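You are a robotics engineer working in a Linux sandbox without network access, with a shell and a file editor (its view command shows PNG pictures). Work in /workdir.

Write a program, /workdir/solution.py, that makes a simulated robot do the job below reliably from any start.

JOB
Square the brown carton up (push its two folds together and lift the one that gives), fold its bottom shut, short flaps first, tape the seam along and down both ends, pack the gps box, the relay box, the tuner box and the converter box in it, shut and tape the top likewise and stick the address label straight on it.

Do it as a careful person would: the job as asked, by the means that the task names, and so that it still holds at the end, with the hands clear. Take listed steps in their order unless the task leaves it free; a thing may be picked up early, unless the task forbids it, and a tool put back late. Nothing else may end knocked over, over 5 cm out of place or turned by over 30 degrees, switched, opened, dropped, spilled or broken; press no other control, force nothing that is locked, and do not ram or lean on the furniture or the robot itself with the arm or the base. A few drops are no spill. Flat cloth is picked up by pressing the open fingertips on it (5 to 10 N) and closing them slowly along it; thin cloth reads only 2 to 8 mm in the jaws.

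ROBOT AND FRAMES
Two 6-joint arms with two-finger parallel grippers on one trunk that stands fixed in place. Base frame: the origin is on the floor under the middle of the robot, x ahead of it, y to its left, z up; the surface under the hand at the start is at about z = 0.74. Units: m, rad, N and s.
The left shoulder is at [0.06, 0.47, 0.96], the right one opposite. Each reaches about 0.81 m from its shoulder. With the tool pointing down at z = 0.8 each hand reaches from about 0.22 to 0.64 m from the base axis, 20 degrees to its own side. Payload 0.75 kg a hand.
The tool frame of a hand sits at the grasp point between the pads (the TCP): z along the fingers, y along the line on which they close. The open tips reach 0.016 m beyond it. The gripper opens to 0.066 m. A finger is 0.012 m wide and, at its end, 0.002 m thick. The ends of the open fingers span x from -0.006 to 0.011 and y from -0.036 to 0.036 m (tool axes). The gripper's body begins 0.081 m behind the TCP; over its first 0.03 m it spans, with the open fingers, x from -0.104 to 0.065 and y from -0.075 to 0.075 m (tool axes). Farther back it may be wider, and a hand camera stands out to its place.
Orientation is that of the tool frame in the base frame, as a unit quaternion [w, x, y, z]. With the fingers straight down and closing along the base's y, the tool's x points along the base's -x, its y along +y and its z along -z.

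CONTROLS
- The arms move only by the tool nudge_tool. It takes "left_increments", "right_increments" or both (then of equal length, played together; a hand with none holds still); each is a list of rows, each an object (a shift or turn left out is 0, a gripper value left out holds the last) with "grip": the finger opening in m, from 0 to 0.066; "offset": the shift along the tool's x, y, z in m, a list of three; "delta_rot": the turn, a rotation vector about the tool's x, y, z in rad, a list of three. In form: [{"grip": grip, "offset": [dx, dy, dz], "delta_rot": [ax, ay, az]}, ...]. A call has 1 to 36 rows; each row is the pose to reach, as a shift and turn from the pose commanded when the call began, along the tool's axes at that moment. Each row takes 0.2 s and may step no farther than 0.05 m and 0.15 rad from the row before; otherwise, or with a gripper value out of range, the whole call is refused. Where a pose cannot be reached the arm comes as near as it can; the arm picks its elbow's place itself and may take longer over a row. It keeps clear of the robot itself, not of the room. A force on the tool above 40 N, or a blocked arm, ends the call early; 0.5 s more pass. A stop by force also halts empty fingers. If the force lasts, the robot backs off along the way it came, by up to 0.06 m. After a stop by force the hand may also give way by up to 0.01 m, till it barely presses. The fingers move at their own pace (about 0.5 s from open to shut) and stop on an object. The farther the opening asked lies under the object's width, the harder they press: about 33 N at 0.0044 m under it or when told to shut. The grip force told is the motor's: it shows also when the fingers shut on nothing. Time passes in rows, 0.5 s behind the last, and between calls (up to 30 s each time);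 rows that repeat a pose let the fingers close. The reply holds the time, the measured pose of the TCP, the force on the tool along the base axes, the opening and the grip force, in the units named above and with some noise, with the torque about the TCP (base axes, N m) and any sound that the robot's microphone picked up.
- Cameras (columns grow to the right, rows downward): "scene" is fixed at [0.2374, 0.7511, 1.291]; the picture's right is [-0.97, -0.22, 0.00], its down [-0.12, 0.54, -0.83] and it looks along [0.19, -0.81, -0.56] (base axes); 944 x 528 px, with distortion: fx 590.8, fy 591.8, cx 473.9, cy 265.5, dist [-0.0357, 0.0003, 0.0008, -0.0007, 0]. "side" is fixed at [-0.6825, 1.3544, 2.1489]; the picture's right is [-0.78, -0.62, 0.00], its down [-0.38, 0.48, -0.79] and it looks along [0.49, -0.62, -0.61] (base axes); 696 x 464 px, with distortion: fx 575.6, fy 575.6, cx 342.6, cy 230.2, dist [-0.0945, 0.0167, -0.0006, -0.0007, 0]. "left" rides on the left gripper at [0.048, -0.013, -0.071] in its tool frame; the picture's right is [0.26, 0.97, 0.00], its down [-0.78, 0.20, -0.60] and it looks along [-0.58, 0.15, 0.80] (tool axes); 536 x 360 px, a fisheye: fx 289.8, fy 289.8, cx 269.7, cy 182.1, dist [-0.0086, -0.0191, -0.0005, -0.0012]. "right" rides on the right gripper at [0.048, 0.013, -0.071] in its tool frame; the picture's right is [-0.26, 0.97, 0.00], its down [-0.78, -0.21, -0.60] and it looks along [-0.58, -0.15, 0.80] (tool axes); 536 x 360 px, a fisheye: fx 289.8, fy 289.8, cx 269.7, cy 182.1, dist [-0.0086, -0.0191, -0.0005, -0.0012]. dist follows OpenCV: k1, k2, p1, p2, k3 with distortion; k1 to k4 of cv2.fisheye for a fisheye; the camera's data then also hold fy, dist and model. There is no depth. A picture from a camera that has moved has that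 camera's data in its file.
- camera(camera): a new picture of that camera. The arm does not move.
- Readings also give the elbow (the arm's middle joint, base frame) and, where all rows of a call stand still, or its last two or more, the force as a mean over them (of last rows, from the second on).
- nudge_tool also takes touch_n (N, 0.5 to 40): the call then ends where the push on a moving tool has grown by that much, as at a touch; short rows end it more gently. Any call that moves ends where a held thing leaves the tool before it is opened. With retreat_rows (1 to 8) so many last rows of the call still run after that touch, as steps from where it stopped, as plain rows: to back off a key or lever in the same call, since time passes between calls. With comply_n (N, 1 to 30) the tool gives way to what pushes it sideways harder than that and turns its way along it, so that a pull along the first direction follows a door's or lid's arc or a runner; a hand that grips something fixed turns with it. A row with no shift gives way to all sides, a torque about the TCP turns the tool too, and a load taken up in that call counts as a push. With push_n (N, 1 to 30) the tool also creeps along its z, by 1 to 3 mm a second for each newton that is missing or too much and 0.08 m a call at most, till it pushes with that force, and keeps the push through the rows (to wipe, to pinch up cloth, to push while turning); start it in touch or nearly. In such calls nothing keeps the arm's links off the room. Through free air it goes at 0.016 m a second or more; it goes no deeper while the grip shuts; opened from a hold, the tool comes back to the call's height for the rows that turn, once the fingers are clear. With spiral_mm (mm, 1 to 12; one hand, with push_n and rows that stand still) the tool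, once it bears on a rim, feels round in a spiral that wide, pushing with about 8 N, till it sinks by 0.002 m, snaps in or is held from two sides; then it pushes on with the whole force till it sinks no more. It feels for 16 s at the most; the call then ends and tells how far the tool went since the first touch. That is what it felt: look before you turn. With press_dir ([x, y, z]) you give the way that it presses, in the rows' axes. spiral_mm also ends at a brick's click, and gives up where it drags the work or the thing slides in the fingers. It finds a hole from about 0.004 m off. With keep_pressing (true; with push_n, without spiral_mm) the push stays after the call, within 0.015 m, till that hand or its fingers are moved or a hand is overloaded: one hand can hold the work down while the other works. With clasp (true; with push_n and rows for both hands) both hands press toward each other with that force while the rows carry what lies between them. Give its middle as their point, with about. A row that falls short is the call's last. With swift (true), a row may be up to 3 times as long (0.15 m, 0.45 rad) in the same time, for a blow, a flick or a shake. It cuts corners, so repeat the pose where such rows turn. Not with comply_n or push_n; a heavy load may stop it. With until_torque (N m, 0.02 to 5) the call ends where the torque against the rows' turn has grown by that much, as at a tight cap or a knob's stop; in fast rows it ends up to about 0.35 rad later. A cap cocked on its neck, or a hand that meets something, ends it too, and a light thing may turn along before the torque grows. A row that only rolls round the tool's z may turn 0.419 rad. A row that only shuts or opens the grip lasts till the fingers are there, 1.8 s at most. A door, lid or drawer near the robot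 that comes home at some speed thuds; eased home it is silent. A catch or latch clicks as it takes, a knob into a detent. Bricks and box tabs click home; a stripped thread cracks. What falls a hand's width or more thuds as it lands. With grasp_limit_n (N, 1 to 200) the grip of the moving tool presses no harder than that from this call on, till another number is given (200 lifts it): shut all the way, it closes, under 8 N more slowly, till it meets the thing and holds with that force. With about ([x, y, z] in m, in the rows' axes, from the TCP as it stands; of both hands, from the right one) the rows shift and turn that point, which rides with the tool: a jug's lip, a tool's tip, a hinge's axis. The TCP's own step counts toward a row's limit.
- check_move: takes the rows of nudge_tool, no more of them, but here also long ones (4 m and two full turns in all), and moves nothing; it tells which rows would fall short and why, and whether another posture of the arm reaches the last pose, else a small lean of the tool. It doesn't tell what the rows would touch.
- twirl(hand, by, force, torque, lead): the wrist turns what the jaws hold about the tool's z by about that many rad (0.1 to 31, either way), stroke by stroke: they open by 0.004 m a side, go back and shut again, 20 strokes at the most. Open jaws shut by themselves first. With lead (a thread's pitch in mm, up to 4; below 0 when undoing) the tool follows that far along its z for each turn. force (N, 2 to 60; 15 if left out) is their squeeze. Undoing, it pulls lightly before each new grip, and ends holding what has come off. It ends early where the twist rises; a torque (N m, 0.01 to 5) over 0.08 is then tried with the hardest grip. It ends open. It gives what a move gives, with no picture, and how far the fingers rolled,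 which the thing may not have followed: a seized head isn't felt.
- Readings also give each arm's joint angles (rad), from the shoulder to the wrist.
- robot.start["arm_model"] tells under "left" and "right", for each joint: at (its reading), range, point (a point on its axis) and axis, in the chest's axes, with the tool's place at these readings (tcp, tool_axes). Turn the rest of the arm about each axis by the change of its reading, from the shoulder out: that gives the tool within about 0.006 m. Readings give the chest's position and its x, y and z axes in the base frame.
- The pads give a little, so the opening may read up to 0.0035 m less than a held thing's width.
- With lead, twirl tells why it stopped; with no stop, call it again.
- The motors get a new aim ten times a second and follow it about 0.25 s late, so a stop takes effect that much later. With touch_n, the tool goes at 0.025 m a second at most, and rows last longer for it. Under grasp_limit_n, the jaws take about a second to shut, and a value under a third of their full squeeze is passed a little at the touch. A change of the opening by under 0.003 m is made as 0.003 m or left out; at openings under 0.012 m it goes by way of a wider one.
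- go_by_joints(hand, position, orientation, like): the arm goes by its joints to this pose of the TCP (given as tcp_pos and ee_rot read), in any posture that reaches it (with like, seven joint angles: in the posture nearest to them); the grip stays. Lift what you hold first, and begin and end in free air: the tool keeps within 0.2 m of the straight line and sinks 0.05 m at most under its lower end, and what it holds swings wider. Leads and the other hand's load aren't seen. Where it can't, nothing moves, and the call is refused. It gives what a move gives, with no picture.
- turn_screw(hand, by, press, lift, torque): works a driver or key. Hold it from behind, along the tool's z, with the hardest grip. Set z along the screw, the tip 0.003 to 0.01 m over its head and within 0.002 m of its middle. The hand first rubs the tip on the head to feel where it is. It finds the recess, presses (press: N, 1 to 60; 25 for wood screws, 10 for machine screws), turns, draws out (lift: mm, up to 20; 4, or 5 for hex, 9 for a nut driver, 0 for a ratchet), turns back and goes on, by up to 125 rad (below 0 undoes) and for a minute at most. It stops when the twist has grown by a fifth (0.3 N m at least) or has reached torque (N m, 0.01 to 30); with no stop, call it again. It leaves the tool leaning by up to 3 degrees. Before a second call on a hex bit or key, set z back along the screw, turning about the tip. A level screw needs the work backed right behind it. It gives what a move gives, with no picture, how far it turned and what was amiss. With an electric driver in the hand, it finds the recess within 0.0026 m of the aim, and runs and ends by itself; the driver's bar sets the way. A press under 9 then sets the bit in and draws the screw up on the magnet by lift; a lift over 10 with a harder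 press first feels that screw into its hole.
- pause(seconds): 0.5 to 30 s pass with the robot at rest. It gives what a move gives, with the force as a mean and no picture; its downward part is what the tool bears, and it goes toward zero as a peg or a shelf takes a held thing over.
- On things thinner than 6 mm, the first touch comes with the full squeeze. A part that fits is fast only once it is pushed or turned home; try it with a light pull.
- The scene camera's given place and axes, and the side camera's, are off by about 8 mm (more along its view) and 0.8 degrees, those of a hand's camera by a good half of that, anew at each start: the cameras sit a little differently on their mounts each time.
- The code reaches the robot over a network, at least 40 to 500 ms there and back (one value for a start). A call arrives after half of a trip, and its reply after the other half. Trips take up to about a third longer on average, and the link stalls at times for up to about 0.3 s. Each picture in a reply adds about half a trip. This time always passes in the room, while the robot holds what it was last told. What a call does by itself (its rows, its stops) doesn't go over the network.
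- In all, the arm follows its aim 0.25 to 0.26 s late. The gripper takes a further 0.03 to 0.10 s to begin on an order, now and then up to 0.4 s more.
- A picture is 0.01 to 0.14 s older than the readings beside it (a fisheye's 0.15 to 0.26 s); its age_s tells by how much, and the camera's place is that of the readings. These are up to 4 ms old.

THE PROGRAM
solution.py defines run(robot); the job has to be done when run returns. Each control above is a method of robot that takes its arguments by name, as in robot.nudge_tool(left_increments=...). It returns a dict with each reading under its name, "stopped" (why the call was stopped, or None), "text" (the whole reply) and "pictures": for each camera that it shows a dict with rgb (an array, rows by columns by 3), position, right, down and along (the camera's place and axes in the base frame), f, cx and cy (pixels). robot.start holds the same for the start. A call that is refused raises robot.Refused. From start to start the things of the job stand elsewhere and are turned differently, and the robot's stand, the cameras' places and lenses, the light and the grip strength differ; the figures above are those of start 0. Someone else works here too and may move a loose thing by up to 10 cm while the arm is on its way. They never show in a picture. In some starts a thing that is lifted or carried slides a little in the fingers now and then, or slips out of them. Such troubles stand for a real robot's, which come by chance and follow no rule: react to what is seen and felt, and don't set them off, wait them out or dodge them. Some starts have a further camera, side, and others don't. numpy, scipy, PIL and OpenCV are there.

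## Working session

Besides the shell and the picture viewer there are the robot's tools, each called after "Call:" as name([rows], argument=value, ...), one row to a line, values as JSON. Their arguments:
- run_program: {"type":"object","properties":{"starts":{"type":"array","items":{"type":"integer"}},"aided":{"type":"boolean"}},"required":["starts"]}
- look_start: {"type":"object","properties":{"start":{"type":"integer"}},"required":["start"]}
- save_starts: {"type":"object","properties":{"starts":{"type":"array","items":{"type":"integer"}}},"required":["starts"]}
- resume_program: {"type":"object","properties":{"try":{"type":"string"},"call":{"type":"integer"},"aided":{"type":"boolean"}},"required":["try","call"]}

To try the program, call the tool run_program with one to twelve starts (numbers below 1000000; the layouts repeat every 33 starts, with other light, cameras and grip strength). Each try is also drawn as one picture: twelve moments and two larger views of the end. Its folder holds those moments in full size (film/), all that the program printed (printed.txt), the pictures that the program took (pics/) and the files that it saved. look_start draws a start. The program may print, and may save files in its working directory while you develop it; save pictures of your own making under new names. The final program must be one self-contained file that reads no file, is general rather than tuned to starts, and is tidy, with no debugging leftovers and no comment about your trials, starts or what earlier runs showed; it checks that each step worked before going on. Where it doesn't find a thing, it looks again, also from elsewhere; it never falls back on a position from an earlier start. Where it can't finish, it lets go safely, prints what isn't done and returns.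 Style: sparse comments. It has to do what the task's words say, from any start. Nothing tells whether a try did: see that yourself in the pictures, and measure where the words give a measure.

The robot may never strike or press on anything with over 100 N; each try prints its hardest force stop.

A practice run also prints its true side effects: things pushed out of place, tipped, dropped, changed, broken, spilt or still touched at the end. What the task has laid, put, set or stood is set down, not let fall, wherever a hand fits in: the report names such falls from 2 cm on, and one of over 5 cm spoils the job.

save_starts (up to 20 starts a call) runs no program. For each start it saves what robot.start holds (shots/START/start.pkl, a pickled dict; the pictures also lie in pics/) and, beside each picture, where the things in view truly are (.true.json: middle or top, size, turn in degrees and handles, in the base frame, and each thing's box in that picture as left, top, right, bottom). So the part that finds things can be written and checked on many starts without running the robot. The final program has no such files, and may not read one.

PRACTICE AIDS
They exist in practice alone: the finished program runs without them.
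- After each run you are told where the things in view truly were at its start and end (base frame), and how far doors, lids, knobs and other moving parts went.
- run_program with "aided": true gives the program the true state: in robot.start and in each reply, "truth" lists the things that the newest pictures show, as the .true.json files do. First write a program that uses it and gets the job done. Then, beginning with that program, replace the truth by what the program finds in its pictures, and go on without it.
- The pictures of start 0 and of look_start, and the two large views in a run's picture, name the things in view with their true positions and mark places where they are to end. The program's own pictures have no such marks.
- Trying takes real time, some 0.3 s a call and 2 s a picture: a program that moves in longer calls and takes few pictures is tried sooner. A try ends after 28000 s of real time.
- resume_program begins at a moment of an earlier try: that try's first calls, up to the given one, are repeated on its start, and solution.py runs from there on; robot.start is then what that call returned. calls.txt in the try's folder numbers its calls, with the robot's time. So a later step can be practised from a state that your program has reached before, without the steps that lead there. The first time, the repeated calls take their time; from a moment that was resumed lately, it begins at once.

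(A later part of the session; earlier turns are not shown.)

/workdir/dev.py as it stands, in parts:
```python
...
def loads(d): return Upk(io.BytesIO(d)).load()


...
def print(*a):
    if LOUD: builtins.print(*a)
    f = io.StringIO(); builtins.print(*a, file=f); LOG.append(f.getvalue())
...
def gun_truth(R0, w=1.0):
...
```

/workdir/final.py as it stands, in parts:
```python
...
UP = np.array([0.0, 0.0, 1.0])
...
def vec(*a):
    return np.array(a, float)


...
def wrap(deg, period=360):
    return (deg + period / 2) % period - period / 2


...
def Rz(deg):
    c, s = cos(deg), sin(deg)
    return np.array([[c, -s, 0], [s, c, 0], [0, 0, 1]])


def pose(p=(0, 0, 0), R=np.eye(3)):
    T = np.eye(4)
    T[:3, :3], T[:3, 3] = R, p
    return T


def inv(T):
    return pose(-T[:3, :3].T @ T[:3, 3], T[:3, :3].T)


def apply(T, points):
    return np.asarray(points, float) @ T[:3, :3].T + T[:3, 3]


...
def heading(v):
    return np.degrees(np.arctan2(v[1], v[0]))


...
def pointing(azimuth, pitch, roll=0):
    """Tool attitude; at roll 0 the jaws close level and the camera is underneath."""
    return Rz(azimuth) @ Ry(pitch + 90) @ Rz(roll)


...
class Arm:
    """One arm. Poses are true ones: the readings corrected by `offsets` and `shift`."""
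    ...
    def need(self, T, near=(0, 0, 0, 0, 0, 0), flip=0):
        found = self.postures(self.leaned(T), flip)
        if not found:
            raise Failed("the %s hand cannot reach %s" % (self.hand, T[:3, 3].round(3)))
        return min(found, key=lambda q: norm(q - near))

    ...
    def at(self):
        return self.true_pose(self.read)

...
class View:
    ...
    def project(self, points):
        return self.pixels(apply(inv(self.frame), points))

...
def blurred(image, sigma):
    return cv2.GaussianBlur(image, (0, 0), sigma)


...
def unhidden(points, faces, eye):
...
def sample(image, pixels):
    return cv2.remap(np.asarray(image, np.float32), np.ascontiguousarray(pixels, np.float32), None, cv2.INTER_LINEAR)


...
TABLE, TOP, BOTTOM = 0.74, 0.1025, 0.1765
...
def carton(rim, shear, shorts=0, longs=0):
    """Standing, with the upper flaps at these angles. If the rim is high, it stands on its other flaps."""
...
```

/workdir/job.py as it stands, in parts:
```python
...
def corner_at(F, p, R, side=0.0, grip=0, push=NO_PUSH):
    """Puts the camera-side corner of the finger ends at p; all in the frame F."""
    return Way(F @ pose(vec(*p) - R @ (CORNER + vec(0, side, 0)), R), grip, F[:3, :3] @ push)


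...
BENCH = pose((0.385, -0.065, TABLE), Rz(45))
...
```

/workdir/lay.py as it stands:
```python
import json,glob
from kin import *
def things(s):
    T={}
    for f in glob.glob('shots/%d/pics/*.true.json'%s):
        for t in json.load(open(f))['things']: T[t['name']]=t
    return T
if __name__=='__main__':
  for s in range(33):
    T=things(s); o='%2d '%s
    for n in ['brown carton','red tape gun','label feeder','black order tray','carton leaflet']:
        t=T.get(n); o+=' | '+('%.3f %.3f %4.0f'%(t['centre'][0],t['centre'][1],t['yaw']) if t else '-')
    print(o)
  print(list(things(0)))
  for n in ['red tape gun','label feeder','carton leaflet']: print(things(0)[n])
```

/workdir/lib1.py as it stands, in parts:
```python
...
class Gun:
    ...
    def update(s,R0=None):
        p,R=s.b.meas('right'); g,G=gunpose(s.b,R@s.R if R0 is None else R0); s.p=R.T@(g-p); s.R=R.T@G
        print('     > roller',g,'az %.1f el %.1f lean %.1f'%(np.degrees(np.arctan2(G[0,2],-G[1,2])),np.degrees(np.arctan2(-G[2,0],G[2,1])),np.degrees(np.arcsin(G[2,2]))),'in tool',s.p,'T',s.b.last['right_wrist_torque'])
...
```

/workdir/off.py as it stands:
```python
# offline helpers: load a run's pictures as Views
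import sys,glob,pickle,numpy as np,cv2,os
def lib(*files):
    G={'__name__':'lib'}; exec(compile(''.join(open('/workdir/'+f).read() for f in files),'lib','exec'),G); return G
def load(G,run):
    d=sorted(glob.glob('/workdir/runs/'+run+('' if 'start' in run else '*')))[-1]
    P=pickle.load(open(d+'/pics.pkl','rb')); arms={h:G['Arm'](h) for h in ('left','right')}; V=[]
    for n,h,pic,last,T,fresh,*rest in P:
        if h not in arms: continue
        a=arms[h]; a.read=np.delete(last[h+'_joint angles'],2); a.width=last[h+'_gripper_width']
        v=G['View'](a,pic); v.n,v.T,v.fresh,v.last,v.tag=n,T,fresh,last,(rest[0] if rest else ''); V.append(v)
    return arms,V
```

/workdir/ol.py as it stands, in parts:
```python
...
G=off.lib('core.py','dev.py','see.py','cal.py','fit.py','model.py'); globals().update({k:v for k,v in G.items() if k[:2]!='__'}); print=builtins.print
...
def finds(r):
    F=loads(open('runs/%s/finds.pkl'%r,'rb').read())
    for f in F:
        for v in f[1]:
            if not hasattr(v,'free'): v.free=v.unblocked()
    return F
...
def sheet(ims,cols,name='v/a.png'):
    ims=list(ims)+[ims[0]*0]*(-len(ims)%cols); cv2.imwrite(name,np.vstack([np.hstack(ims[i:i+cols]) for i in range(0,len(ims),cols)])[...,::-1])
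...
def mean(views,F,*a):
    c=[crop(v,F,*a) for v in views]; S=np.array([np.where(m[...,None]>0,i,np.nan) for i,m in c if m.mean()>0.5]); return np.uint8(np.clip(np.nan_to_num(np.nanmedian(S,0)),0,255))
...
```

View /workdir/v/a.png

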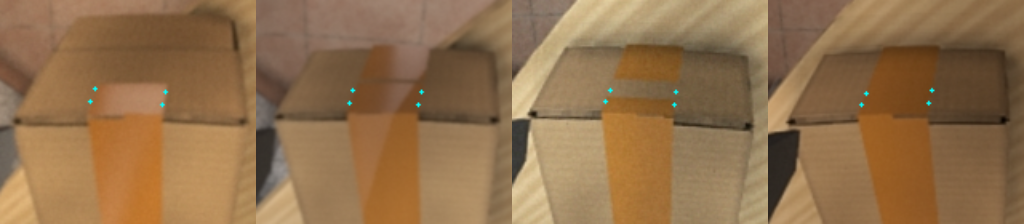

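```bash
cd /workdir; cat > t9.py <<'E'
from ol import *
def cov(views,F,rim):
    places=[(y,0.002) for y in np.linspace(-0.1,0.1,9)]+list(product((-0.1135,0.1135),(-0.009,-0.027)))
    across=np.r_[np.linspace(-0.01,0.01,8),np.linspace(0.046,0.062,4),-np.linspace(0.046,0.062,4)]
    spots=vec(*((x,y,rim+z) for y,z in places for x in across)); faces=np.array(carton(rim,0,90,90).faces); out=[]
    for v in views:
        px=v.project(apply(F,spots))[None]; rgb=sample(blurred(v.rgb.astype(np.float32),1.0),px).reshape(13,2,8,3)
        ok=((sample(v.free,px)[0]>0.9)&unhidden(spots,faces,(inv(F)@v.frame)[:3,3])).reshape(13,16).mean(1)>0.7
        lin=(np.median(rgb,2)/255)**2.2; d=-np.diff(lin); hue=np.arctan2(d[...,0],d[...,1])
        ch=-np.diff(np.log(np.median(rgb,2)+3)); out.append((np.degrees(hue[:,0]-hue[:,1])*ok,norm(ch[:,0]-ch[:,1],axis=1)*ok))
    return np.array(out)
A=[]
for r in sorted(glob.glob('runs/141_*'))+['runs/139_start40']:
    for f in finds(r[5:]):
        if f[0]=='cover':
            o=cov(f[1],*f[2]).max(0); A+=[(r[-2:],k,c,h,d) for k,(c,h,d) in enumerate(zip(f[3],*o))]
C=np.array([a[2:] for a in A]); g=C[:,0]>0.4
print('taped: hue',np.percentile(C[g,1],(0,1,5,50)).round(1),'chroma',np.percentile(C[g,2],(0,1,5,50)).round(2))
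print(' '.join('%s/%d:%.0f,%.0f,%.0f'%(a[0],a[1],a[2]*10,a[3],a[4]*100) for a in A if a[2]<=0.4))
E
python3 t9.py; grep -B4 -A3 "STOP 184" runs/141_start52/log.txt | cut -c1-130 | grep -v "^STOP\|EXTRA"; grep "find tape gun" runs/141_start52/log.txt | sed -n '5,6p' | cut -c1-100
```

```text
taped: hue [ 6.8  7.6  8.8 13.8] chroma [0.21 0.29 0.32 0.45]
40/7:0,1,2 40/11:0,0,1 40/12:0,1,1 40/12:0,0,3 40/12:0,0,2 45/11:1,6,13 45/12:0,6,13 45/11:0,7,13 45/12:0,5,15 45/11:0,7,12 45/12:0,5,16 45/11:1,7,13 45/12:0,5,15 46/12:0,2,2 46/12:0,1,1 49/4:0,1,2 49/5:0,2,2 49/6:0,2,7 49/7:0,2,1 49/8:0,3,2 49/9:0,1,7 49/10:1,2,1 49/11:0,0,2 49/12:0,0,4 50/11:3,11,14 50/12:2,11,10 50/11:3,12,14 50/12:2,11,10 50/8:4,13,21 50/11:3,12,14 50/12:2,11,10 50/11:3,12,15 50/12:2,11,10 51/12:0,1,2 53/5:0,4,9 53/6:0,0,0 53/7:0,1,1 53/8:0,2,1 53/11:0,0,1 53/12:0,-0,2 40/9:0,9,21 40/10:4,7,21 40/11:0,1,0 40/12:0,0,2
T down (134,-15) 12,127,-15 r0,7,0 x2 F1,-2  w22.0 
T down (133,-24) 12,126,-24 r1,7,0 x2 F4,-1  w22.0 rip
T down (134,-38) 13,127,-42 r1,7,-1 x1 F9,-6  w22.0 rip
T cut (163,68) 13,160,62 r0,7,-1 x2 F1,-7  w22.0 snap
Letting go: stopped in row 8 (right hand): the held thing left the tool; the commanded pose is now the measured one
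   find taped bottom: ok (1296 .50 .79 .66) (652 .34 .74) (731 .33 .79) err -7,-2,-1 -1.1
   find tape gun: ok (178 .53 .92 .61) err 152,111,-349 85.5 FAR
   find tape gun: NONE (9 .36 .00 .00) err 253,-176,-349 12.6 TRULY tape gun FAR
```

```bash
cd /workdir; python3 - <<'E'
from ol import *
F=[f for f in finds('141_start52') if f[0]=='find' and 'tape gun' in f[2][0]][2:]
for f in F[:6]: t=f[5]['red tape gun']; print(t['centre'],t['tilt'],t['yaw'],t['handles'],end=' | ')
ims=[cv2.resize(f[1][0].rgb,None,fx=0.75,fy=0.75,interpolation=cv2.INTER_AREA) for f in (F[0],F[1],F[3])]
sheet(ims,3)
E
grep -E "gun up|STOP 184" runs/141_start52/log.txt | cut -c1-30; grep -E "^18[2-5] " runs/141_start52/calls.txt
```

```text
[0.512, -0.311, 0.769] 0 4.0 [[0.42, -0.335, 0.769]] | [0.542, -0.183, 1.118] 94 59.0 [[0.526, -0.177, 1.212]] | [0.542, -0.183, 1.118] 94 59.0 [[0.526, -0.177, 1.212]] | [0.542, -0.183, 1.118] 94 59.0 [[0.526, -0.177, 1.212]] | [0.542, -0.183, 1.118] 94 59.0 [[0.526, -0.177, 1.212]] | [0.542, -0.183, 1.118] 94 59.0 [[0.526, -0.177, 1.212]] | gun up [150 t345] l1,-3,2 F0,1
STOP 184 nudge_tool stopped in
182 422.0 s nudge_tool
183 423.3 s nudge_tool
184 426.1 s nudge_tool
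185 427.1 s go_by_joints
```

View /workdir/v/a.png

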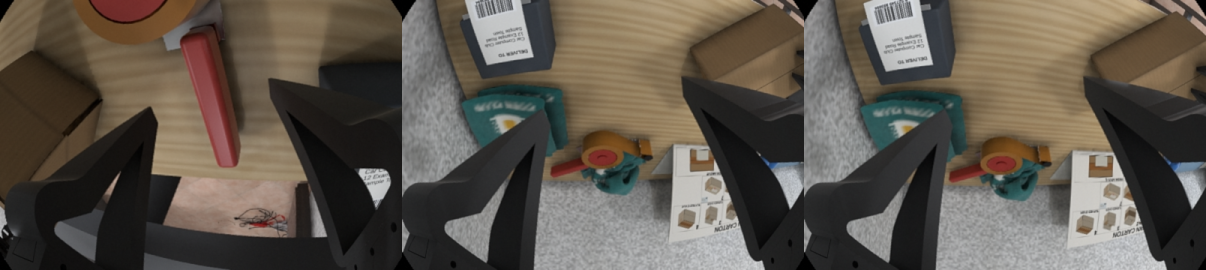

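```bash
cd /workdir; grep -B3 "STOP 173" runs/141_start49/log.txt | cut -c1-210; grep -E "^17[1-4] " runs/141_start49/calls.txt | tr '\n' ' '; echo; grep -B4 "^Letting" runs/141_start53/log.txt | cut -c1-150; grep -E "^shorts in|^seen tucked top" runs/141_start45/log.txt | head -3| cut -c1-140; for s in 46 47 49 51 53; do grep -E "^shorts in" runs/141_start$s/log.txt | tail -1 | sed 's/.*t[0-9]*\]//' | cut -c1-110; done; grep -A1 "STOP 236" runs/141_start46/log.txt | head -1 | cut -c1-220
```

```text
   find shut bottom: ok (578 .45 .81) err 1,-2,-2 -0.5
   held -15.9 r-1.1,2.6 [1.02 0.79]
T along (-14,23) 3,-20,14 r0,3,1 x10 F-2,9  w21.6 
STOP 173 nudge_tool stopped in row 9 (left hand): the arm was blocked (hand on something outside); the commanded pose is now the measured one ['make_bottom', 'close', 'tape', 'move', 'play']
171 394.0 s pause 172 394.4 s camera 173 397.4 s nudge_tool 174 398.4 s go_by_joints 
   find shut top: ok (515 .46 .60) err 2,2,0 0.3
   held -2.5 r-1.2,-0.0 [0.93 0.78]
T along (-9,13) -1,-13,14 r0,1,1 x0 F0,5  w21.8 
EXTRA row 4 (row 4: the arm can't take that pose from this posture; short by 0.007 m and 0.07 rad)
Letting go: left hand out of reach, approached as far as the arm can
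shorts in [102 t216] l4,4,-1 F4,-3,0 r-4,1,-5 F-2,8,4 | fbf=-1 lbf=148 lw=91 rbf=150 335,-121,867 y-45 t90
shorts in [572 t1230] l13,13,-11 F0,4,15 r-10,4,-20 F-2,6,12 | ktf=-8 ltf=134 rtf=102
seen tucked top [578 t1252] l2,3,-2 F-2,2,-1 r1,3,-4 F3,2,2 | ktf=1 ltf=81 rtf=62 437,-13,792 y-42 t90
 l6,8,-10 F1,2,14 r-6,2,-2 F0,10,1 | ktf=-5 ltf=138 rtf=150 441,-26,792 y-46 t90
 l3,2,4 F6,-6,0 r1,0,-1 F-2,8,2 | ktf=-0 ltf=148 rtf=150 428,-14,792 y-43 t90
 l5,3,3 F5,-8,0 r1,-6,1 F-1,13,-2 | ktf=0 ltf=148 rtf=148 426,-9,792 y-43 t90
 l0,2,0 F5,-4,2 r-2,2,0 F-1,10,2 | ktf=0 ltf=149 rbf=90 rtf=150
 l6,6,-3 F3,-3,3 r1,2,3 F-1,7,3 | ktf=-0 ltf=149 rtf=149 437,-16,792 y-44 t90
STOP 236 nudge_tool stopped in row 6 (right hand): the arm was blocked (upper arm on something outside); the commanded pose is now the measured one ['pack', 'rise', 'swing', 'move', 'play']
```

```bash
cd /workdir; python3 - <<'E'
from ol import *
for r in (40,45,46,47,48,49,50,51,52,53):
    S=pickle.load(open('runs/141_start%d/states.pkl'%r,'rb')); o=str(r)
    for i,e in enumerate(S):
        if e[1]=='shorts in':
            d=loads(e[2]); C=d['carton']; T=e[3]; t=T['brown carton']; x=0.0768 if t['centre'][2]>0.83 else -0.0768
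            F=pose((*t['centre'][:2],.74),Rz(wrap(t['yaw']+90,180)))@pose((x,0,0)); D=inv(C)@F
            o+=' | c %d,%d %.0f'%(*(D[:2,3]*1000),heading(D[:3,0]))+''.join(' %s %d,%d,%d'%(h[0],*(C[:3,:3].T@a.lag*1000)) for h,a in d['arm'].items())
    print(o)
S=pickle.load(open('runs/141_start46/states.pkl','rb'))
for e in S:
    if 232<=e[0]<=242: print(e[0],e[1],loads(e[2])['arm']['right'].read.round(2))
E
grep -c "STOP.*rise" runs/138_start{35,44}/log.txt; grep -h "^STOP.*swing" runs/141_*/log.txt | cut -c1-110 | sed 's/nudge_tool stopped in//'; Q="left 286 296" python3 dry.py 3 | tail -8;  Q="right 425 450" python3 dry.py 3 | tail -5
```

```text
40 | c -2,5 -0 l 0,0,3 r 0,-4,4 | c -2,1 1 l 0,0,0 r 0,1,1
45 | c 5,-4 1 l 5,0,-1 r -1,3,-4 | c 5,-7 1 l 17,0,-10 r -3,9,-20
46 | c -2,-7 -1 l 0,0,2 r 0,-3,1 | c -4,-12 -1 l 10,1,-9 r -3,5,-2
47 | c -1,1 -0 l 1,-1,2 r 0,0,-1 | c -4,3 2 l 3,0,4 r 0,-1,0
48 | c 0,13 1 l -2,0,5 r 0,-5,2 | c 0,7 -1 l -7,1,2 r -2,0,0
49 | c -3,5 1 l 8,0,-8 r 2,3,-1 | c -2,7 3 l 5,-1,3 r -3,-4,1
50 | c -2,5 0 l 1,-2,2 r 0,-1,0 | c -3,0 0 l 0,0,0 r 0,0,2
51 | c 5,-3 0 l 3,0,0 r -1,3,-1 | c 5,-3 0 l 1,1,0 r 0,2,0
52 | c 6,4 1 l 2,0,0 r 1,0,0 | c 7,3 1 l 0,0,0 r 3,-3,3
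53 | c 0,1 0 l 2,0,3 r 0,0,-1 | c -1,-4 1 l 8,0,-3 r 2,0,2
235 seen open carton [ 0.96 -0.01  1.62  0.04  1.28 -0.  ]
235 == turn_over [ 0.96 -0.01  1.62  0.04  1.28 -0.  ]
runs/138_start35/log.txt:0
runs/138_start44/log.txt:0
STOP 260  row 6 (right hand): the arm was blocked (upper arm on something outside); the c
STOP 319  row 3 (right hand): the arm was blocked (upper arm on something outside); the c
STOP 236  row 6 (right hand): the arm was blocked (upper arm on something outside); the c
STOP 236  row 6 (right hand): the arm was blocked (upper arm on something outside); the c
STOP 294  row 6 (right hand): the arm was blocked (upper arm on something outside); the c
   DRY platform -4 t415 ['nip:1242'] <- seen lying carton [224 t
   DRY platform 2 t739 ['tape:1543'] <- gun up [390 t678] l14,-2
   DRY platform 3 t749 ['tape:1547'] <- gun up [390 t678] l14,-2
290 [ 1.05  0.37  1.84 -3.03 -0.16  3.05]
294 [ 1.01  0.21  1.86 -2.69 -0.2   2.66]
294 [ 0.96  0.23  1.86 -2.37 -0.26  2.27]
294 [ 0.9   0.25  1.85 -2.07 -0.36  1.87]
294 [ 0.78  0.3   1.79 -1.92 -0.59  1.55]
429 [ 1.08  0.34  1.44 -0.34  1.22  1.26]
430 [ 1.05  0.23  1.49 -0.23  1.23  0.87]
430 [ 1.03  0.12  1.55 -0.13  1.24  0.49]
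430 [ 1.01  0.02  1.6  -0.03  1.24  0.12]
434 [ 1.01 -0.41  1.99  0.    1.11 -0.  ]
```

```bash
cd /workdir; python3 - <<'E'
from ol import *
exec(open('job.py').read(),G); globals().update({k:v for k,v in G.items() if k[:2]!='__'}); print=builtins.print
for r in ('141_start52','138_start38','141_start47','141_start48'):
    o=r
    for f in finds(r):
        if f[0]=='held':
            G['TRUTH'].update(f[5]); at=f[1][0].base; g=gun_truth((at@inv(f[3]))[:3,:3],1); p=(inv(g)@at)[:3,3]; o+=' %d,%d,%d'%tuple(p*1000)
    print(o)
a=Arm('left')
for az in (-102,-108,-114):
    print(az,[ [a.need(corner_at(BENCH@pose(UP*rim,Rz(y)),(0,0.06,z),pointing(az,40)).pose,flip=0,near=(1,.3,1.8,-2,-.3,2))[3:5].round(2).tolist() for y in (-4,4) for z in (0.003,)] for rim in (TOP,BOTTOM)])
E
```

```text
141_start52 -184,35,8 -180,36,6 -179,35,5
138_start38 -197,35,-3 -195,35,-4 -194,35,-4
141_start47 -185,35,-5 -182,36,-6 -182,37,-5 -186,34,-8 -182,36,-6 -183,36,-6
141_start48 -189,36,0 -184,38,-2 -180,37,-3 -186,36,0 -180,38,-2 -179,38,-3
-102 [[[-0.36, -0.07], [-1.88, 0.15]], [[-2.98, -0.14], [-0.73, 0.21]]]
-108 [[[-1.21, -0.14], [-2.67, 0.06]], [[-2.42, -0.2], [-0.2, 0.15]]]
-114 [[[-1.47, -0.24], [-1.0, -0.1]], [[-2.19, -0.3], [-2.64, -0.17]]]
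```

```bash
cd /workdir && ls && wc -l core.py see.py cal.py fit.py model.py job.py && cat go && cat build.py
```

```text
aid.py
aid_old.py
an1.py
an2.py
an3.py
an4.py
an5.py
ba0.py
ba1.py
ba2.py
ba3.py
build.py
cal.py
cam.py
core.py
core_137.py
dev.py
dry.py
e1.py
e10.py
e11.py
e12.py
e13.py
e2.py
e3.py
e4.py
e5.py
e6.py
e7.py
e8.py
e9.py
final.py
fit.py
fv.py
go
insp.py
job.py
job_132.py
job_137.py
job_139.py
job_141.py
job_old.py
kin.py
lay.py
layouts.pkl
lg
lib0.py
lib1.py
lp.py
lw
main.py
mk
mklay.py
model.py
mont.py
off.py
ol.py
pics
pl.py
pv.py
q.py
runs
see.py
shots
solution.py
st1.py
st2.py
st3.py
st4.py
st5.py
start0
t1.py
t2.py
t3.py
t4.py
t5.py
t6.py
t7.py
t8.py
t9.py
tl
v
x.py
zc.py
  370 core.py
   52 see.py
   80 cal.py
  136 fit.py
  199 model.py
  808 job.py
 1645 total
#!/bin/bash
# go            -> whole job;   go RUN CALL 'python code' -> resume
if [ -z "$1" ]; then cat > main.py <<X
@safe
def run(robot):
    b = Bot(Spy(robot))
    for step in STEPS[:${N:-99}]: step(b); show(b, '== ' + step.__name__)
X
else cat > main.py <<X
@safe
def run(robot):
    b = resumed(robot, '$1', $2)
    $3
    for step in STEPS[${4:-99}:${N:-99}]: step(b); show(b, '== ' + step.__name__)
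X
fi
./mk see.py cal.py fit.py model.py ${EYES:-aid.py} job.py ${X:-} main.py
# builds the final, stripped program into the file given
import re,sys,ast
s=''.join(open(f).read() for f in ('core.py','see.py','cal.py','fit.py','model.py','job.py'))
out=[]
for l in s.split('\n'):
    if l.rstrip().endswith('#D'): continue
    l=re.sub(r'; (show|say|gs|label_show)\(.*$','',l)
    l=re.sub(r'if \((.*)\) and not DRY:',r'if \1:',l).replace(' and not DRY','')
    out.append(l)
s='\n'.join(out)
assert not re.search(r'\b(DRY|show|say|gs|label_show|box_show)\(|DRY',s), re.search(r'.*\b(DRY|show\(|say\(|gs\().*',s)
ast.parse(s); open(sys.argv[1],'w').write(s); print(len(out),'lines',max(map(len,out)),'wide')
```

```bash
cd /workdir && cat core.py
```

```text
from collections import namedtuple
from contextlib import contextmanager, suppress
from functools import partial
from itertools import combinations, product

import cv2
import numpy as np
from numpy.linalg import norm
from scipy.optimize import least_squares
from scipy.spatial.transform import Rotation

HANDS = ("left", "right")
UP = np.array([0.0, 0.0, 1.0])


class Failed(Exception):
    pass


class Stopped(Failed):
    pass


# ---------------------------------------------------------------- geometry

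def vec(*a):
    return np.array(a, float)


def unit(v):
    return v / norm(v, axis=-1, keepdims=True)


def wrap(deg, period=360):
    return (deg + period / 2) % period - period / 2


def cos(deg):
    return np.cos(np.radians(deg))


def sin(deg):
    return np.sin(np.radians(deg))


def rot(v):
    return cv2.Rodrigues(np.asarray(v, float))[0]


def rotvec(R):
    return Rotation.from_matrix(R).as_rotvec()


def Rx(deg):
    c, s = cos(deg), sin(deg)
    return np.array([[1, 0, 0], [0, c, -s], [0, s, c]])


def Ry(deg):
    c, s = cos(deg), sin(deg)
    return np.array([[c, 0, s], [0, 1, 0], [-s, 0, c]])


def Rz(deg):
    c, s = cos(deg), sin(deg)
    return np.array([[c, -s, 0], [s, c, 0], [0, 0, 1]])


def pose(p=(0, 0, 0), R=np.eye(3)):
    T = np.eye(4)
    T[:3, :3], T[:3, 3] = R, p
    return T


def inv(T):
    return pose(-T[:3, :3].T @ T[:3, 3], T[:3, :3].T)


def apply(T, points):
    return np.asarray(points, float) @ T[:3, :3].T + T[:3, 3]


def shifted(T, d):
    return pose(T[:3, 3] + d, T[:3, :3])


def heading(v):
    return np.degrees(np.arctan2(v[1], v[0]))


def blend(A, B, t):
    Ra = A[:3, :3]
    return pose(A[:3, 3] * (1 - t) + B[:3, 3] * t, Ra @ rot(rotvec(Ra.T @ B[:3, :3]) * t))


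def gap(A, B):
    return norm(A[:3, 3] - B[:3, 3]), norm(rotvec(A[:3, :3].T @ B[:3, :3]))


def pointing(azimuth, pitch, roll=0):
    """Tool attitude; at roll 0 the jaws close level and the camera is underneath."""
    return Rz(azimuth) @ Ry(pitch + 90) @ Rz(roll)


def tips_at(p, R, side=0.0):
    """Tool pose that puts the finger ends, or a point `side` along the jaws from them, at p."""
    return pose(p - R @ vec(0, side, TIP), R)


# -------------------------------------------------------------- kinematics

SIDE = {"left": -1, "right": 1}
SHOULDER = {"left": vec(0.06, 0.47, 0.96), "right": vec(0.06, -0.47, 0.96)}
UPPER, FORE, HAND, REACH = np.hypot(0.3, 0.05955), 0.3, 0.1997, 0.6
CRANK = np.arctan2(0.05955, 0.3)
LOW = vec(-3.05, -1.81, 0.04, -3.05, -1.83, -3.05)
HIGH = vec(3.05, 1.22, 3.10, 3.05, 2.19, 3.05)
TIP, OPEN = 0.016, 0.066
# How the soft joints come to rest beside their aim: a fixed part, and a part for each N m of the arm's weight.
SAG = np.array([[0, 3.2, 3.3, 0, -1, 0], [0, 1.38, 0.91, 10, 8, 0]]) / 1000
DRAG = np.array([[2, 2.7, 3.7, 1.8, 2.4, 2], [0, 0.93, 0.71, 1.4, 2.2, 6]]) / 1000
STIFF = vec(70, 240, 225, 80, 190, 10)
NO_PUSH = np.zeros(3)


def forward(hand, q):
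    s, d = SIDE[hand], np.degrees(q)
    waist = Rz(s * d[0])
    elbow = SHOULDER[hand] + UPPER * waist @ vec(np.sin(q[1] + CRANK), 0, np.cos(q[1] + CRANK))
    fore = waist @ Ry(d[1] + d[2] - 90)
    R = fore @ Rx(s * d[3]) @ Ry(d[4]) @ Rx(s * d[5]) @ Ry(90)
    return pose(elbow + FORE * fore[:, 0] + HAND * R[:, 2], R)


def inverse(hand, T, flip=1):
    s, R = SIDE[hand], T[:3, :3]
    w = T[:3, 3] - HAND * R[:, 2] - SHOULDER[hand]
    d = norm(w)
    if not 0.08 < d < UPPER + FORE - 0.002:
        return None
    yaw = np.arctan2(w[1], w[0])
    q1 = np.arccos(w[2] / d) - np.arccos((UPPER ** 2 + d * d - FORE ** 2) / (2 * UPPER * d)) - CRANK
    q2 = np.pi + CRANK - np.arccos((UPPER ** 2 + FORE ** 2 - d * d) / (2 * UPPER * FORE))
    M = (Rz(np.degrees(yaw)) @ Ry(np.degrees(q1 + q2) - 90)).T @ R @ Ry(-90)
    return vec(s * yaw, q1, q2, s * np.arctan2(flip * M[1, 0], -flip * M[2, 0]),
               flip * np.arccos(np.clip(M[0, 0], -1, 1)), s * np.arctan2(flip * M[0, 1], flip * M[0, 2]))


def jacobian(hand, q, point):
    """How a point that rides with the tool moves with each joint."""
    def tips(q):
        return apply(forward(hand, q), point)
    return np.column_stack([(tips(q + d) - tips(q - d)) / 2e-4 for d in 1e-4 * np.eye(6)])


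def own_weight(hand, q):
    upper, fore = 6.3 * np.sin(q[1] + CRANK), 2.9 * np.sin(q[1] + q[2])
    return vec(0, upper + fore, fore, 0, 0, 0) - 9.3 * jacobian(hand, q, (0, 0, -0.11))[2]


class Arm:
    """One arm. Poses are true ones: the readings corrected by `offsets` and `shift`."""

    def __init__(self, hand):
        self.hand = hand
        self.offsets, self.shift = np.zeros(6), np.zeros(3)
        self.trim, self.slip, self.push = np.zeros(6), np.zeros(6), NO_PUSH
        self.working, self.burden, self.grip = vec(0, 0, TIP), None, OPEN
        self.mount = self.read = self.aim = self.sent = self.width = self.squeeze = None

    def true_pose(self, q):
        return shifted(forward(self.hand, q + self.offsets), self.shift)

    def postures(self, T, flip=0):
        found = [inverse(self.hand, shifted(T, -self.shift), f) for f in ((flip,) if flip else (1, -1))]
        found = [q - self.offsets for q in found if q is not None]
        return [q for q in found if np.all(q > LOW + 0.02) and np.all(q < HIGH - 0.02)]

    def leaned(self, T):
        """Where the wrist would be too far out, the tool leans a little about its working point."""
        point = apply(T, self.working)
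        out, lever = point - self.shift - SHOULDER[self.hand], T[:3, :3] @ (self.working + vec(0, 0, HAND))
        most = (out @ out + lever @ lever - REACH ** 2) / (2 * norm(out) * norm(lever))
        excess = np.arccos(np.clip(unit(out) @ unit(lever), -1, 1)) - np.arccos(np.clip(most, -1, 1))
        return pose(point, rot(unit(np.cross(lever, out)) * min(excess, 0.3))) @ shifted(T, -point) if excess > 0 else T

    def need(self, T, near=(0, 0, 0, 0, 0, 0), flip=0):
        found = self.postures(self.leaned(T), flip)
        if not found:
            raise Failed("the %s hand cannot reach %s" % (self.hand, T[:3, 3].round(3)))
        return min(found, key=lambda q: norm(q - near))

    def follow(self, T, last):
        """The next joints on a path. Where the wrist is nearly straight, the attitude yields a little."""
        q = self.need(T, last)
        if np.abs(q - last).max() < 0.2:
            return q

        def miss(x):
            D = inv(T) @ self.true_pose(x)
            return np.r_[D[:3, 3] + (D[:3, :3] - np.eye(3)) @ self.working, 0.03 * rotvec(D[:3, :3]), 0.002 * (x - last)]
        fit = least_squares(miss, np.clip(last, LOW + 0.02, HIGH - 0.02), bounds=(LOW, HIGH), max_nfev=8)
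        if norm(fit.fun[:6]) > 0.005:
            raise Failed("the %s wrist would pass its limit" % self.hand)
        return fit.x

    @property
    def at(self):
        return self.true_pose(self.read)

    @property
    def goal(self):
        return self.true_pose(self.aim)

    @property
    def lag(self):
        return self.goal[:3, 3] - self.at[:3, 3]

    def holds(self, width):
        return abs(self.width - width) < 0.006 and self.squeeze > 2

    def command(self, q, push=NO_PUSH):
        """The pose to send so that the arm stands at q and bears on the work with `push`."""
        self.slip = np.clip(self.slip + (q - self.aim) / 0.004, -1, 1)
        self.aim, self.push = q, push
        torque = jacobian(self.hand, q, self.working).T @ push if push.any() else 0
        if self.burden:
            weight, centre = self.burden
            torque = torque + jacobian(self.hand, q, centre)[2] * weight
        weight = own_weight(self.hand, q)
        drag = (DRAG[0] + DRAG[1] * np.abs(weight - torque)) * self.slip
        return forward(self.hand, q - SAG[0] - SAG[1] * weight + drag + self.trim + torque / STIFF)

    def increments(self, steps):
        rows, base = [], inv(self.sent)
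        for self.sent, grip in steps:
            step = base @ self.sent
            rows.append({"offset": step[:3, 3].tolist(), "delta_rot": rotvec(step[:3, :3]).tolist()})
            if grip is not None and grip != self.grip:
                rows[-1]["grip"] = self.grip = float(np.clip(grip, 0, OPEN))
        return rows


Way = namedtuple("Way", "pose grip push", defaults=(None, NO_PUSH))


class Bot:
    def __init__(self, robot):
        self.robot, self.put_back = robot, None
        self.arm = {h: Arm(h) for h in HANDS}
        self.left, self.right = self.arm["left"], self.arm["right"]
        self.take(robot.start)
        for h in HANDS:
            self.sync(h)

    def take(self, reply):
        self.reply = reply
        for h, arm in self.arm.items():
            arm.read = np.delete(reply[h + "_joint angles"], 2)
            arm.width, arm.squeeze = reply[h + "_gripper_width"], reply[h + "_gripper_force"]
            arm.force = np.array(reply[h + "_ft_force"])  #D

    def sync(self, hand):
        """Rows count from the commanded pose, so give the arm a known one where it stands."""
        arm = self.arm[hand]
        arm.aim, arm.slip, arm.trim, arm.grip = arm.read, np.zeros(6), np.zeros(6), arm.width
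        arm.sent = arm.command(arm.read)
        x, y, z, w = Rotation.from_matrix(arm.sent[:3, :3]).as_quat().tolist()
        try:
            self.take(self.robot.go_by_joints(hand=hand, position=arm.sent[:3, 3].tolist(), orientation=[w, x, y, z],
                                              like=np.insert(arm.read, 2, 0).tolist()))
        except self.robot.Refused:
            arm.sent = forward(hand, arm.read)

    def play(self, rows, **options):
        """rows: for each hand, equally many (joints, grip, push)."""
        arms = [self.arm[h] for h in rows]
        steps, last = [], [arm.sent for arm in arms]
        for row in zip(*rows.values()):
            poses = [arm.command(q, push) for arm, (q, _, push) in zip(arms, row)]
            parts = 1 + int((np.array(list(map(gap, last, poses))) / (0.049, 0.148)).max())
            steps += [[(blend(A, B, (k + 1) / parts), grip) for A, B, (_, grip, _) in zip(last, poses, row)] for k in range(parts)]
            last = poses
        for first in range(0, len(steps), 36):
            call = {arm.hand + "_increments": arm.increments(part) for arm, part in zip(arms, zip(*steps[first:first + 36]))}
            try:
                self.take(self.robot.nudge_tool(**call, **options))
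                why = self.reply["stopped"] or next((k for k in self.reply if "out of reach" in k), None)
            except self.robot.Refused as refusal:
                why = refusal
            if why:
                for h in rows:
                    self.sync(h)
                raise Stopped(why)
        for h in rows:
            arm = self.arm[h]
            if abs(arm.aim[3] - arm.read[3]) > 1:
                arm.aim = arm.need(arm.goal, arm.read)

    def swing(self, flips={}, **paths):
        """Through free air, joint by joint; flips may tell for a hand which way its wrist is to bend."""
        for speed in (0.17, 0.1, 0.06):
            try:
                return self.move(speed, True, flips, **paths)
            except Stopped:
                if speed < 0.1:
                    raise

    def move(self, speed=0.17, by_joints=False, flips={}, hold=1, squeeze=None, **paths):
        """Each hand gets a pose, a Way or a list of them; the hands pass their waypoints together."""
        paths = {h: [w if isinstance(w, Way) else Way(w) for w in (p if isinstance(p, list) else [p])]
                 for h, p in paths.items()}
        rows = {h: [(self.arm[h].aim, self.arm[h].grip, self.arm[h].push)] for h in paths}
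        for k in range(max(map(len, paths.values()))):
            ends = {h: p[min(k, len(p) - 1)] for h, p in paths.items()}
            far, turn = np.max([gap(self.arm[h].true_pose(rows[h][-1][0]), w.pose) for h, w in ends.items()], axis=0)
            steps = 12 if by_joints else 1 + int(max(far / 0.02, turn / 0.06))
            legs = {h: self.leg(self.arm[h], rows[h][-1][0], w.pose, steps, by_joints, flips.get(h, 0))
                    for h, w in ends.items()}
            clock = np.cumsum([0, *np.max([self.pace(self.arm[h], legs[h], speed) for h in paths], axis=0)])
            n = max(1, int(clock[-1] + 0.95)) + max(int(norm(w.push - rows[h][-1][2]) / 3) for h, w in ends.items())
            for h, w in ends.items():
                _, grip, push = rows[h][-1]
                wider = 0 if w.grip is None else w.grip - grip
                for t in np.arange(1, n + 1) / n:
                    q = vec(*(np.interp(t * clock[-1], clock, joint) for joint in legs[h].T))
                    rows[h].append((q, grip + wider * t, push + (w.push - push) * t))
        self.play({h: r[1:] + r[-1:] * hold for h, r in rows.items()}, **({"grasp_limit_n": squeeze} if squeeze else {}))

    @staticmethod
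    def leg(arm, q, T, steps, by_joints, flip):
        if by_joints:
            qs = np.linspace(q, arm.need(T, q / 3, flip), steps + 1)
            tips = np.array([forward(arm.hand, q)[:3, 3] for q in qs]) - SHOULDER[arm.hand]
            dip = np.linspace(tips[0, 2], tips[-1, 2], steps + 1) - tips[:, 2]
            qs[:, 1] -= np.maximum(dip, 0) / norm(tips[:, :2], axis=1)
            return qs
        qs, start = [q], arm.true_pose(q)
        for k in range(steps):
            qs.append(arm.follow(blend(start, T, (k + 1) / steps), qs[-1]))
        return np.array(qs)

    @staticmethod
    def pace(arm, qs, speed):
        """Rows for each step of a leg. Far out the arm droops, and must go slowly so as not to count as blocked."""
        Ts = np.array([forward(arm.hand, q) for q in qs])
        far, turn = np.transpose([gap(a, b) for a, b in zip(Ts, Ts[1:])])
        rise = np.diff(Ts[:, 2, 3]) / (far + 1e-9)
        droop = vec(*(own_weight(arm.hand, q)[1] for q in qs[1:])) ** 2 * (0.00023 if arm.burden else 0.00016)
        speed = np.clip((0.053 - droop * (0.6 + 0.4 * rise)) / 0.25, 0.02, speed)
        return np.max([far / (0.2 * speed), turn / 0.11, np.abs(np.diff(qs, axis=0)).max(1) / 0.2], axis=0) + 1e-6

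    def settle(self, *hands, tol=0.001):
        """In free air, trim away what is left between aim and reading."""
        for _ in range(2):
            arms = [self.arm[h] for h in hands if norm(self.arm[h].lag) > tol]
            for arm in arms:
                arm.trim = np.clip(arm.trim + 0.8 * (arm.aim - arm.read), -0.03, 0.03)
            if arms:
                self.play({arm.hand: [(arm.aim, None, NO_PUSH)] * 2 for arm in arms})

    def bear(self, hand, push, reach=0.02):
        """Press on what the hand touches, following it by up to `reach` where it gives way."""
        arm, way, gone = self.arm[hand], unit(push), 0.0
        for _ in range(4):
            step = min(-arm.lag @ way, reach - gone)
            if abs(step) < 0.001 and np.allclose(arm.push, push):
                break
            gone += step
            self.move(speed=0.05, **{hand: Way(shifted(arm.goal, way * step), push=push)})
```

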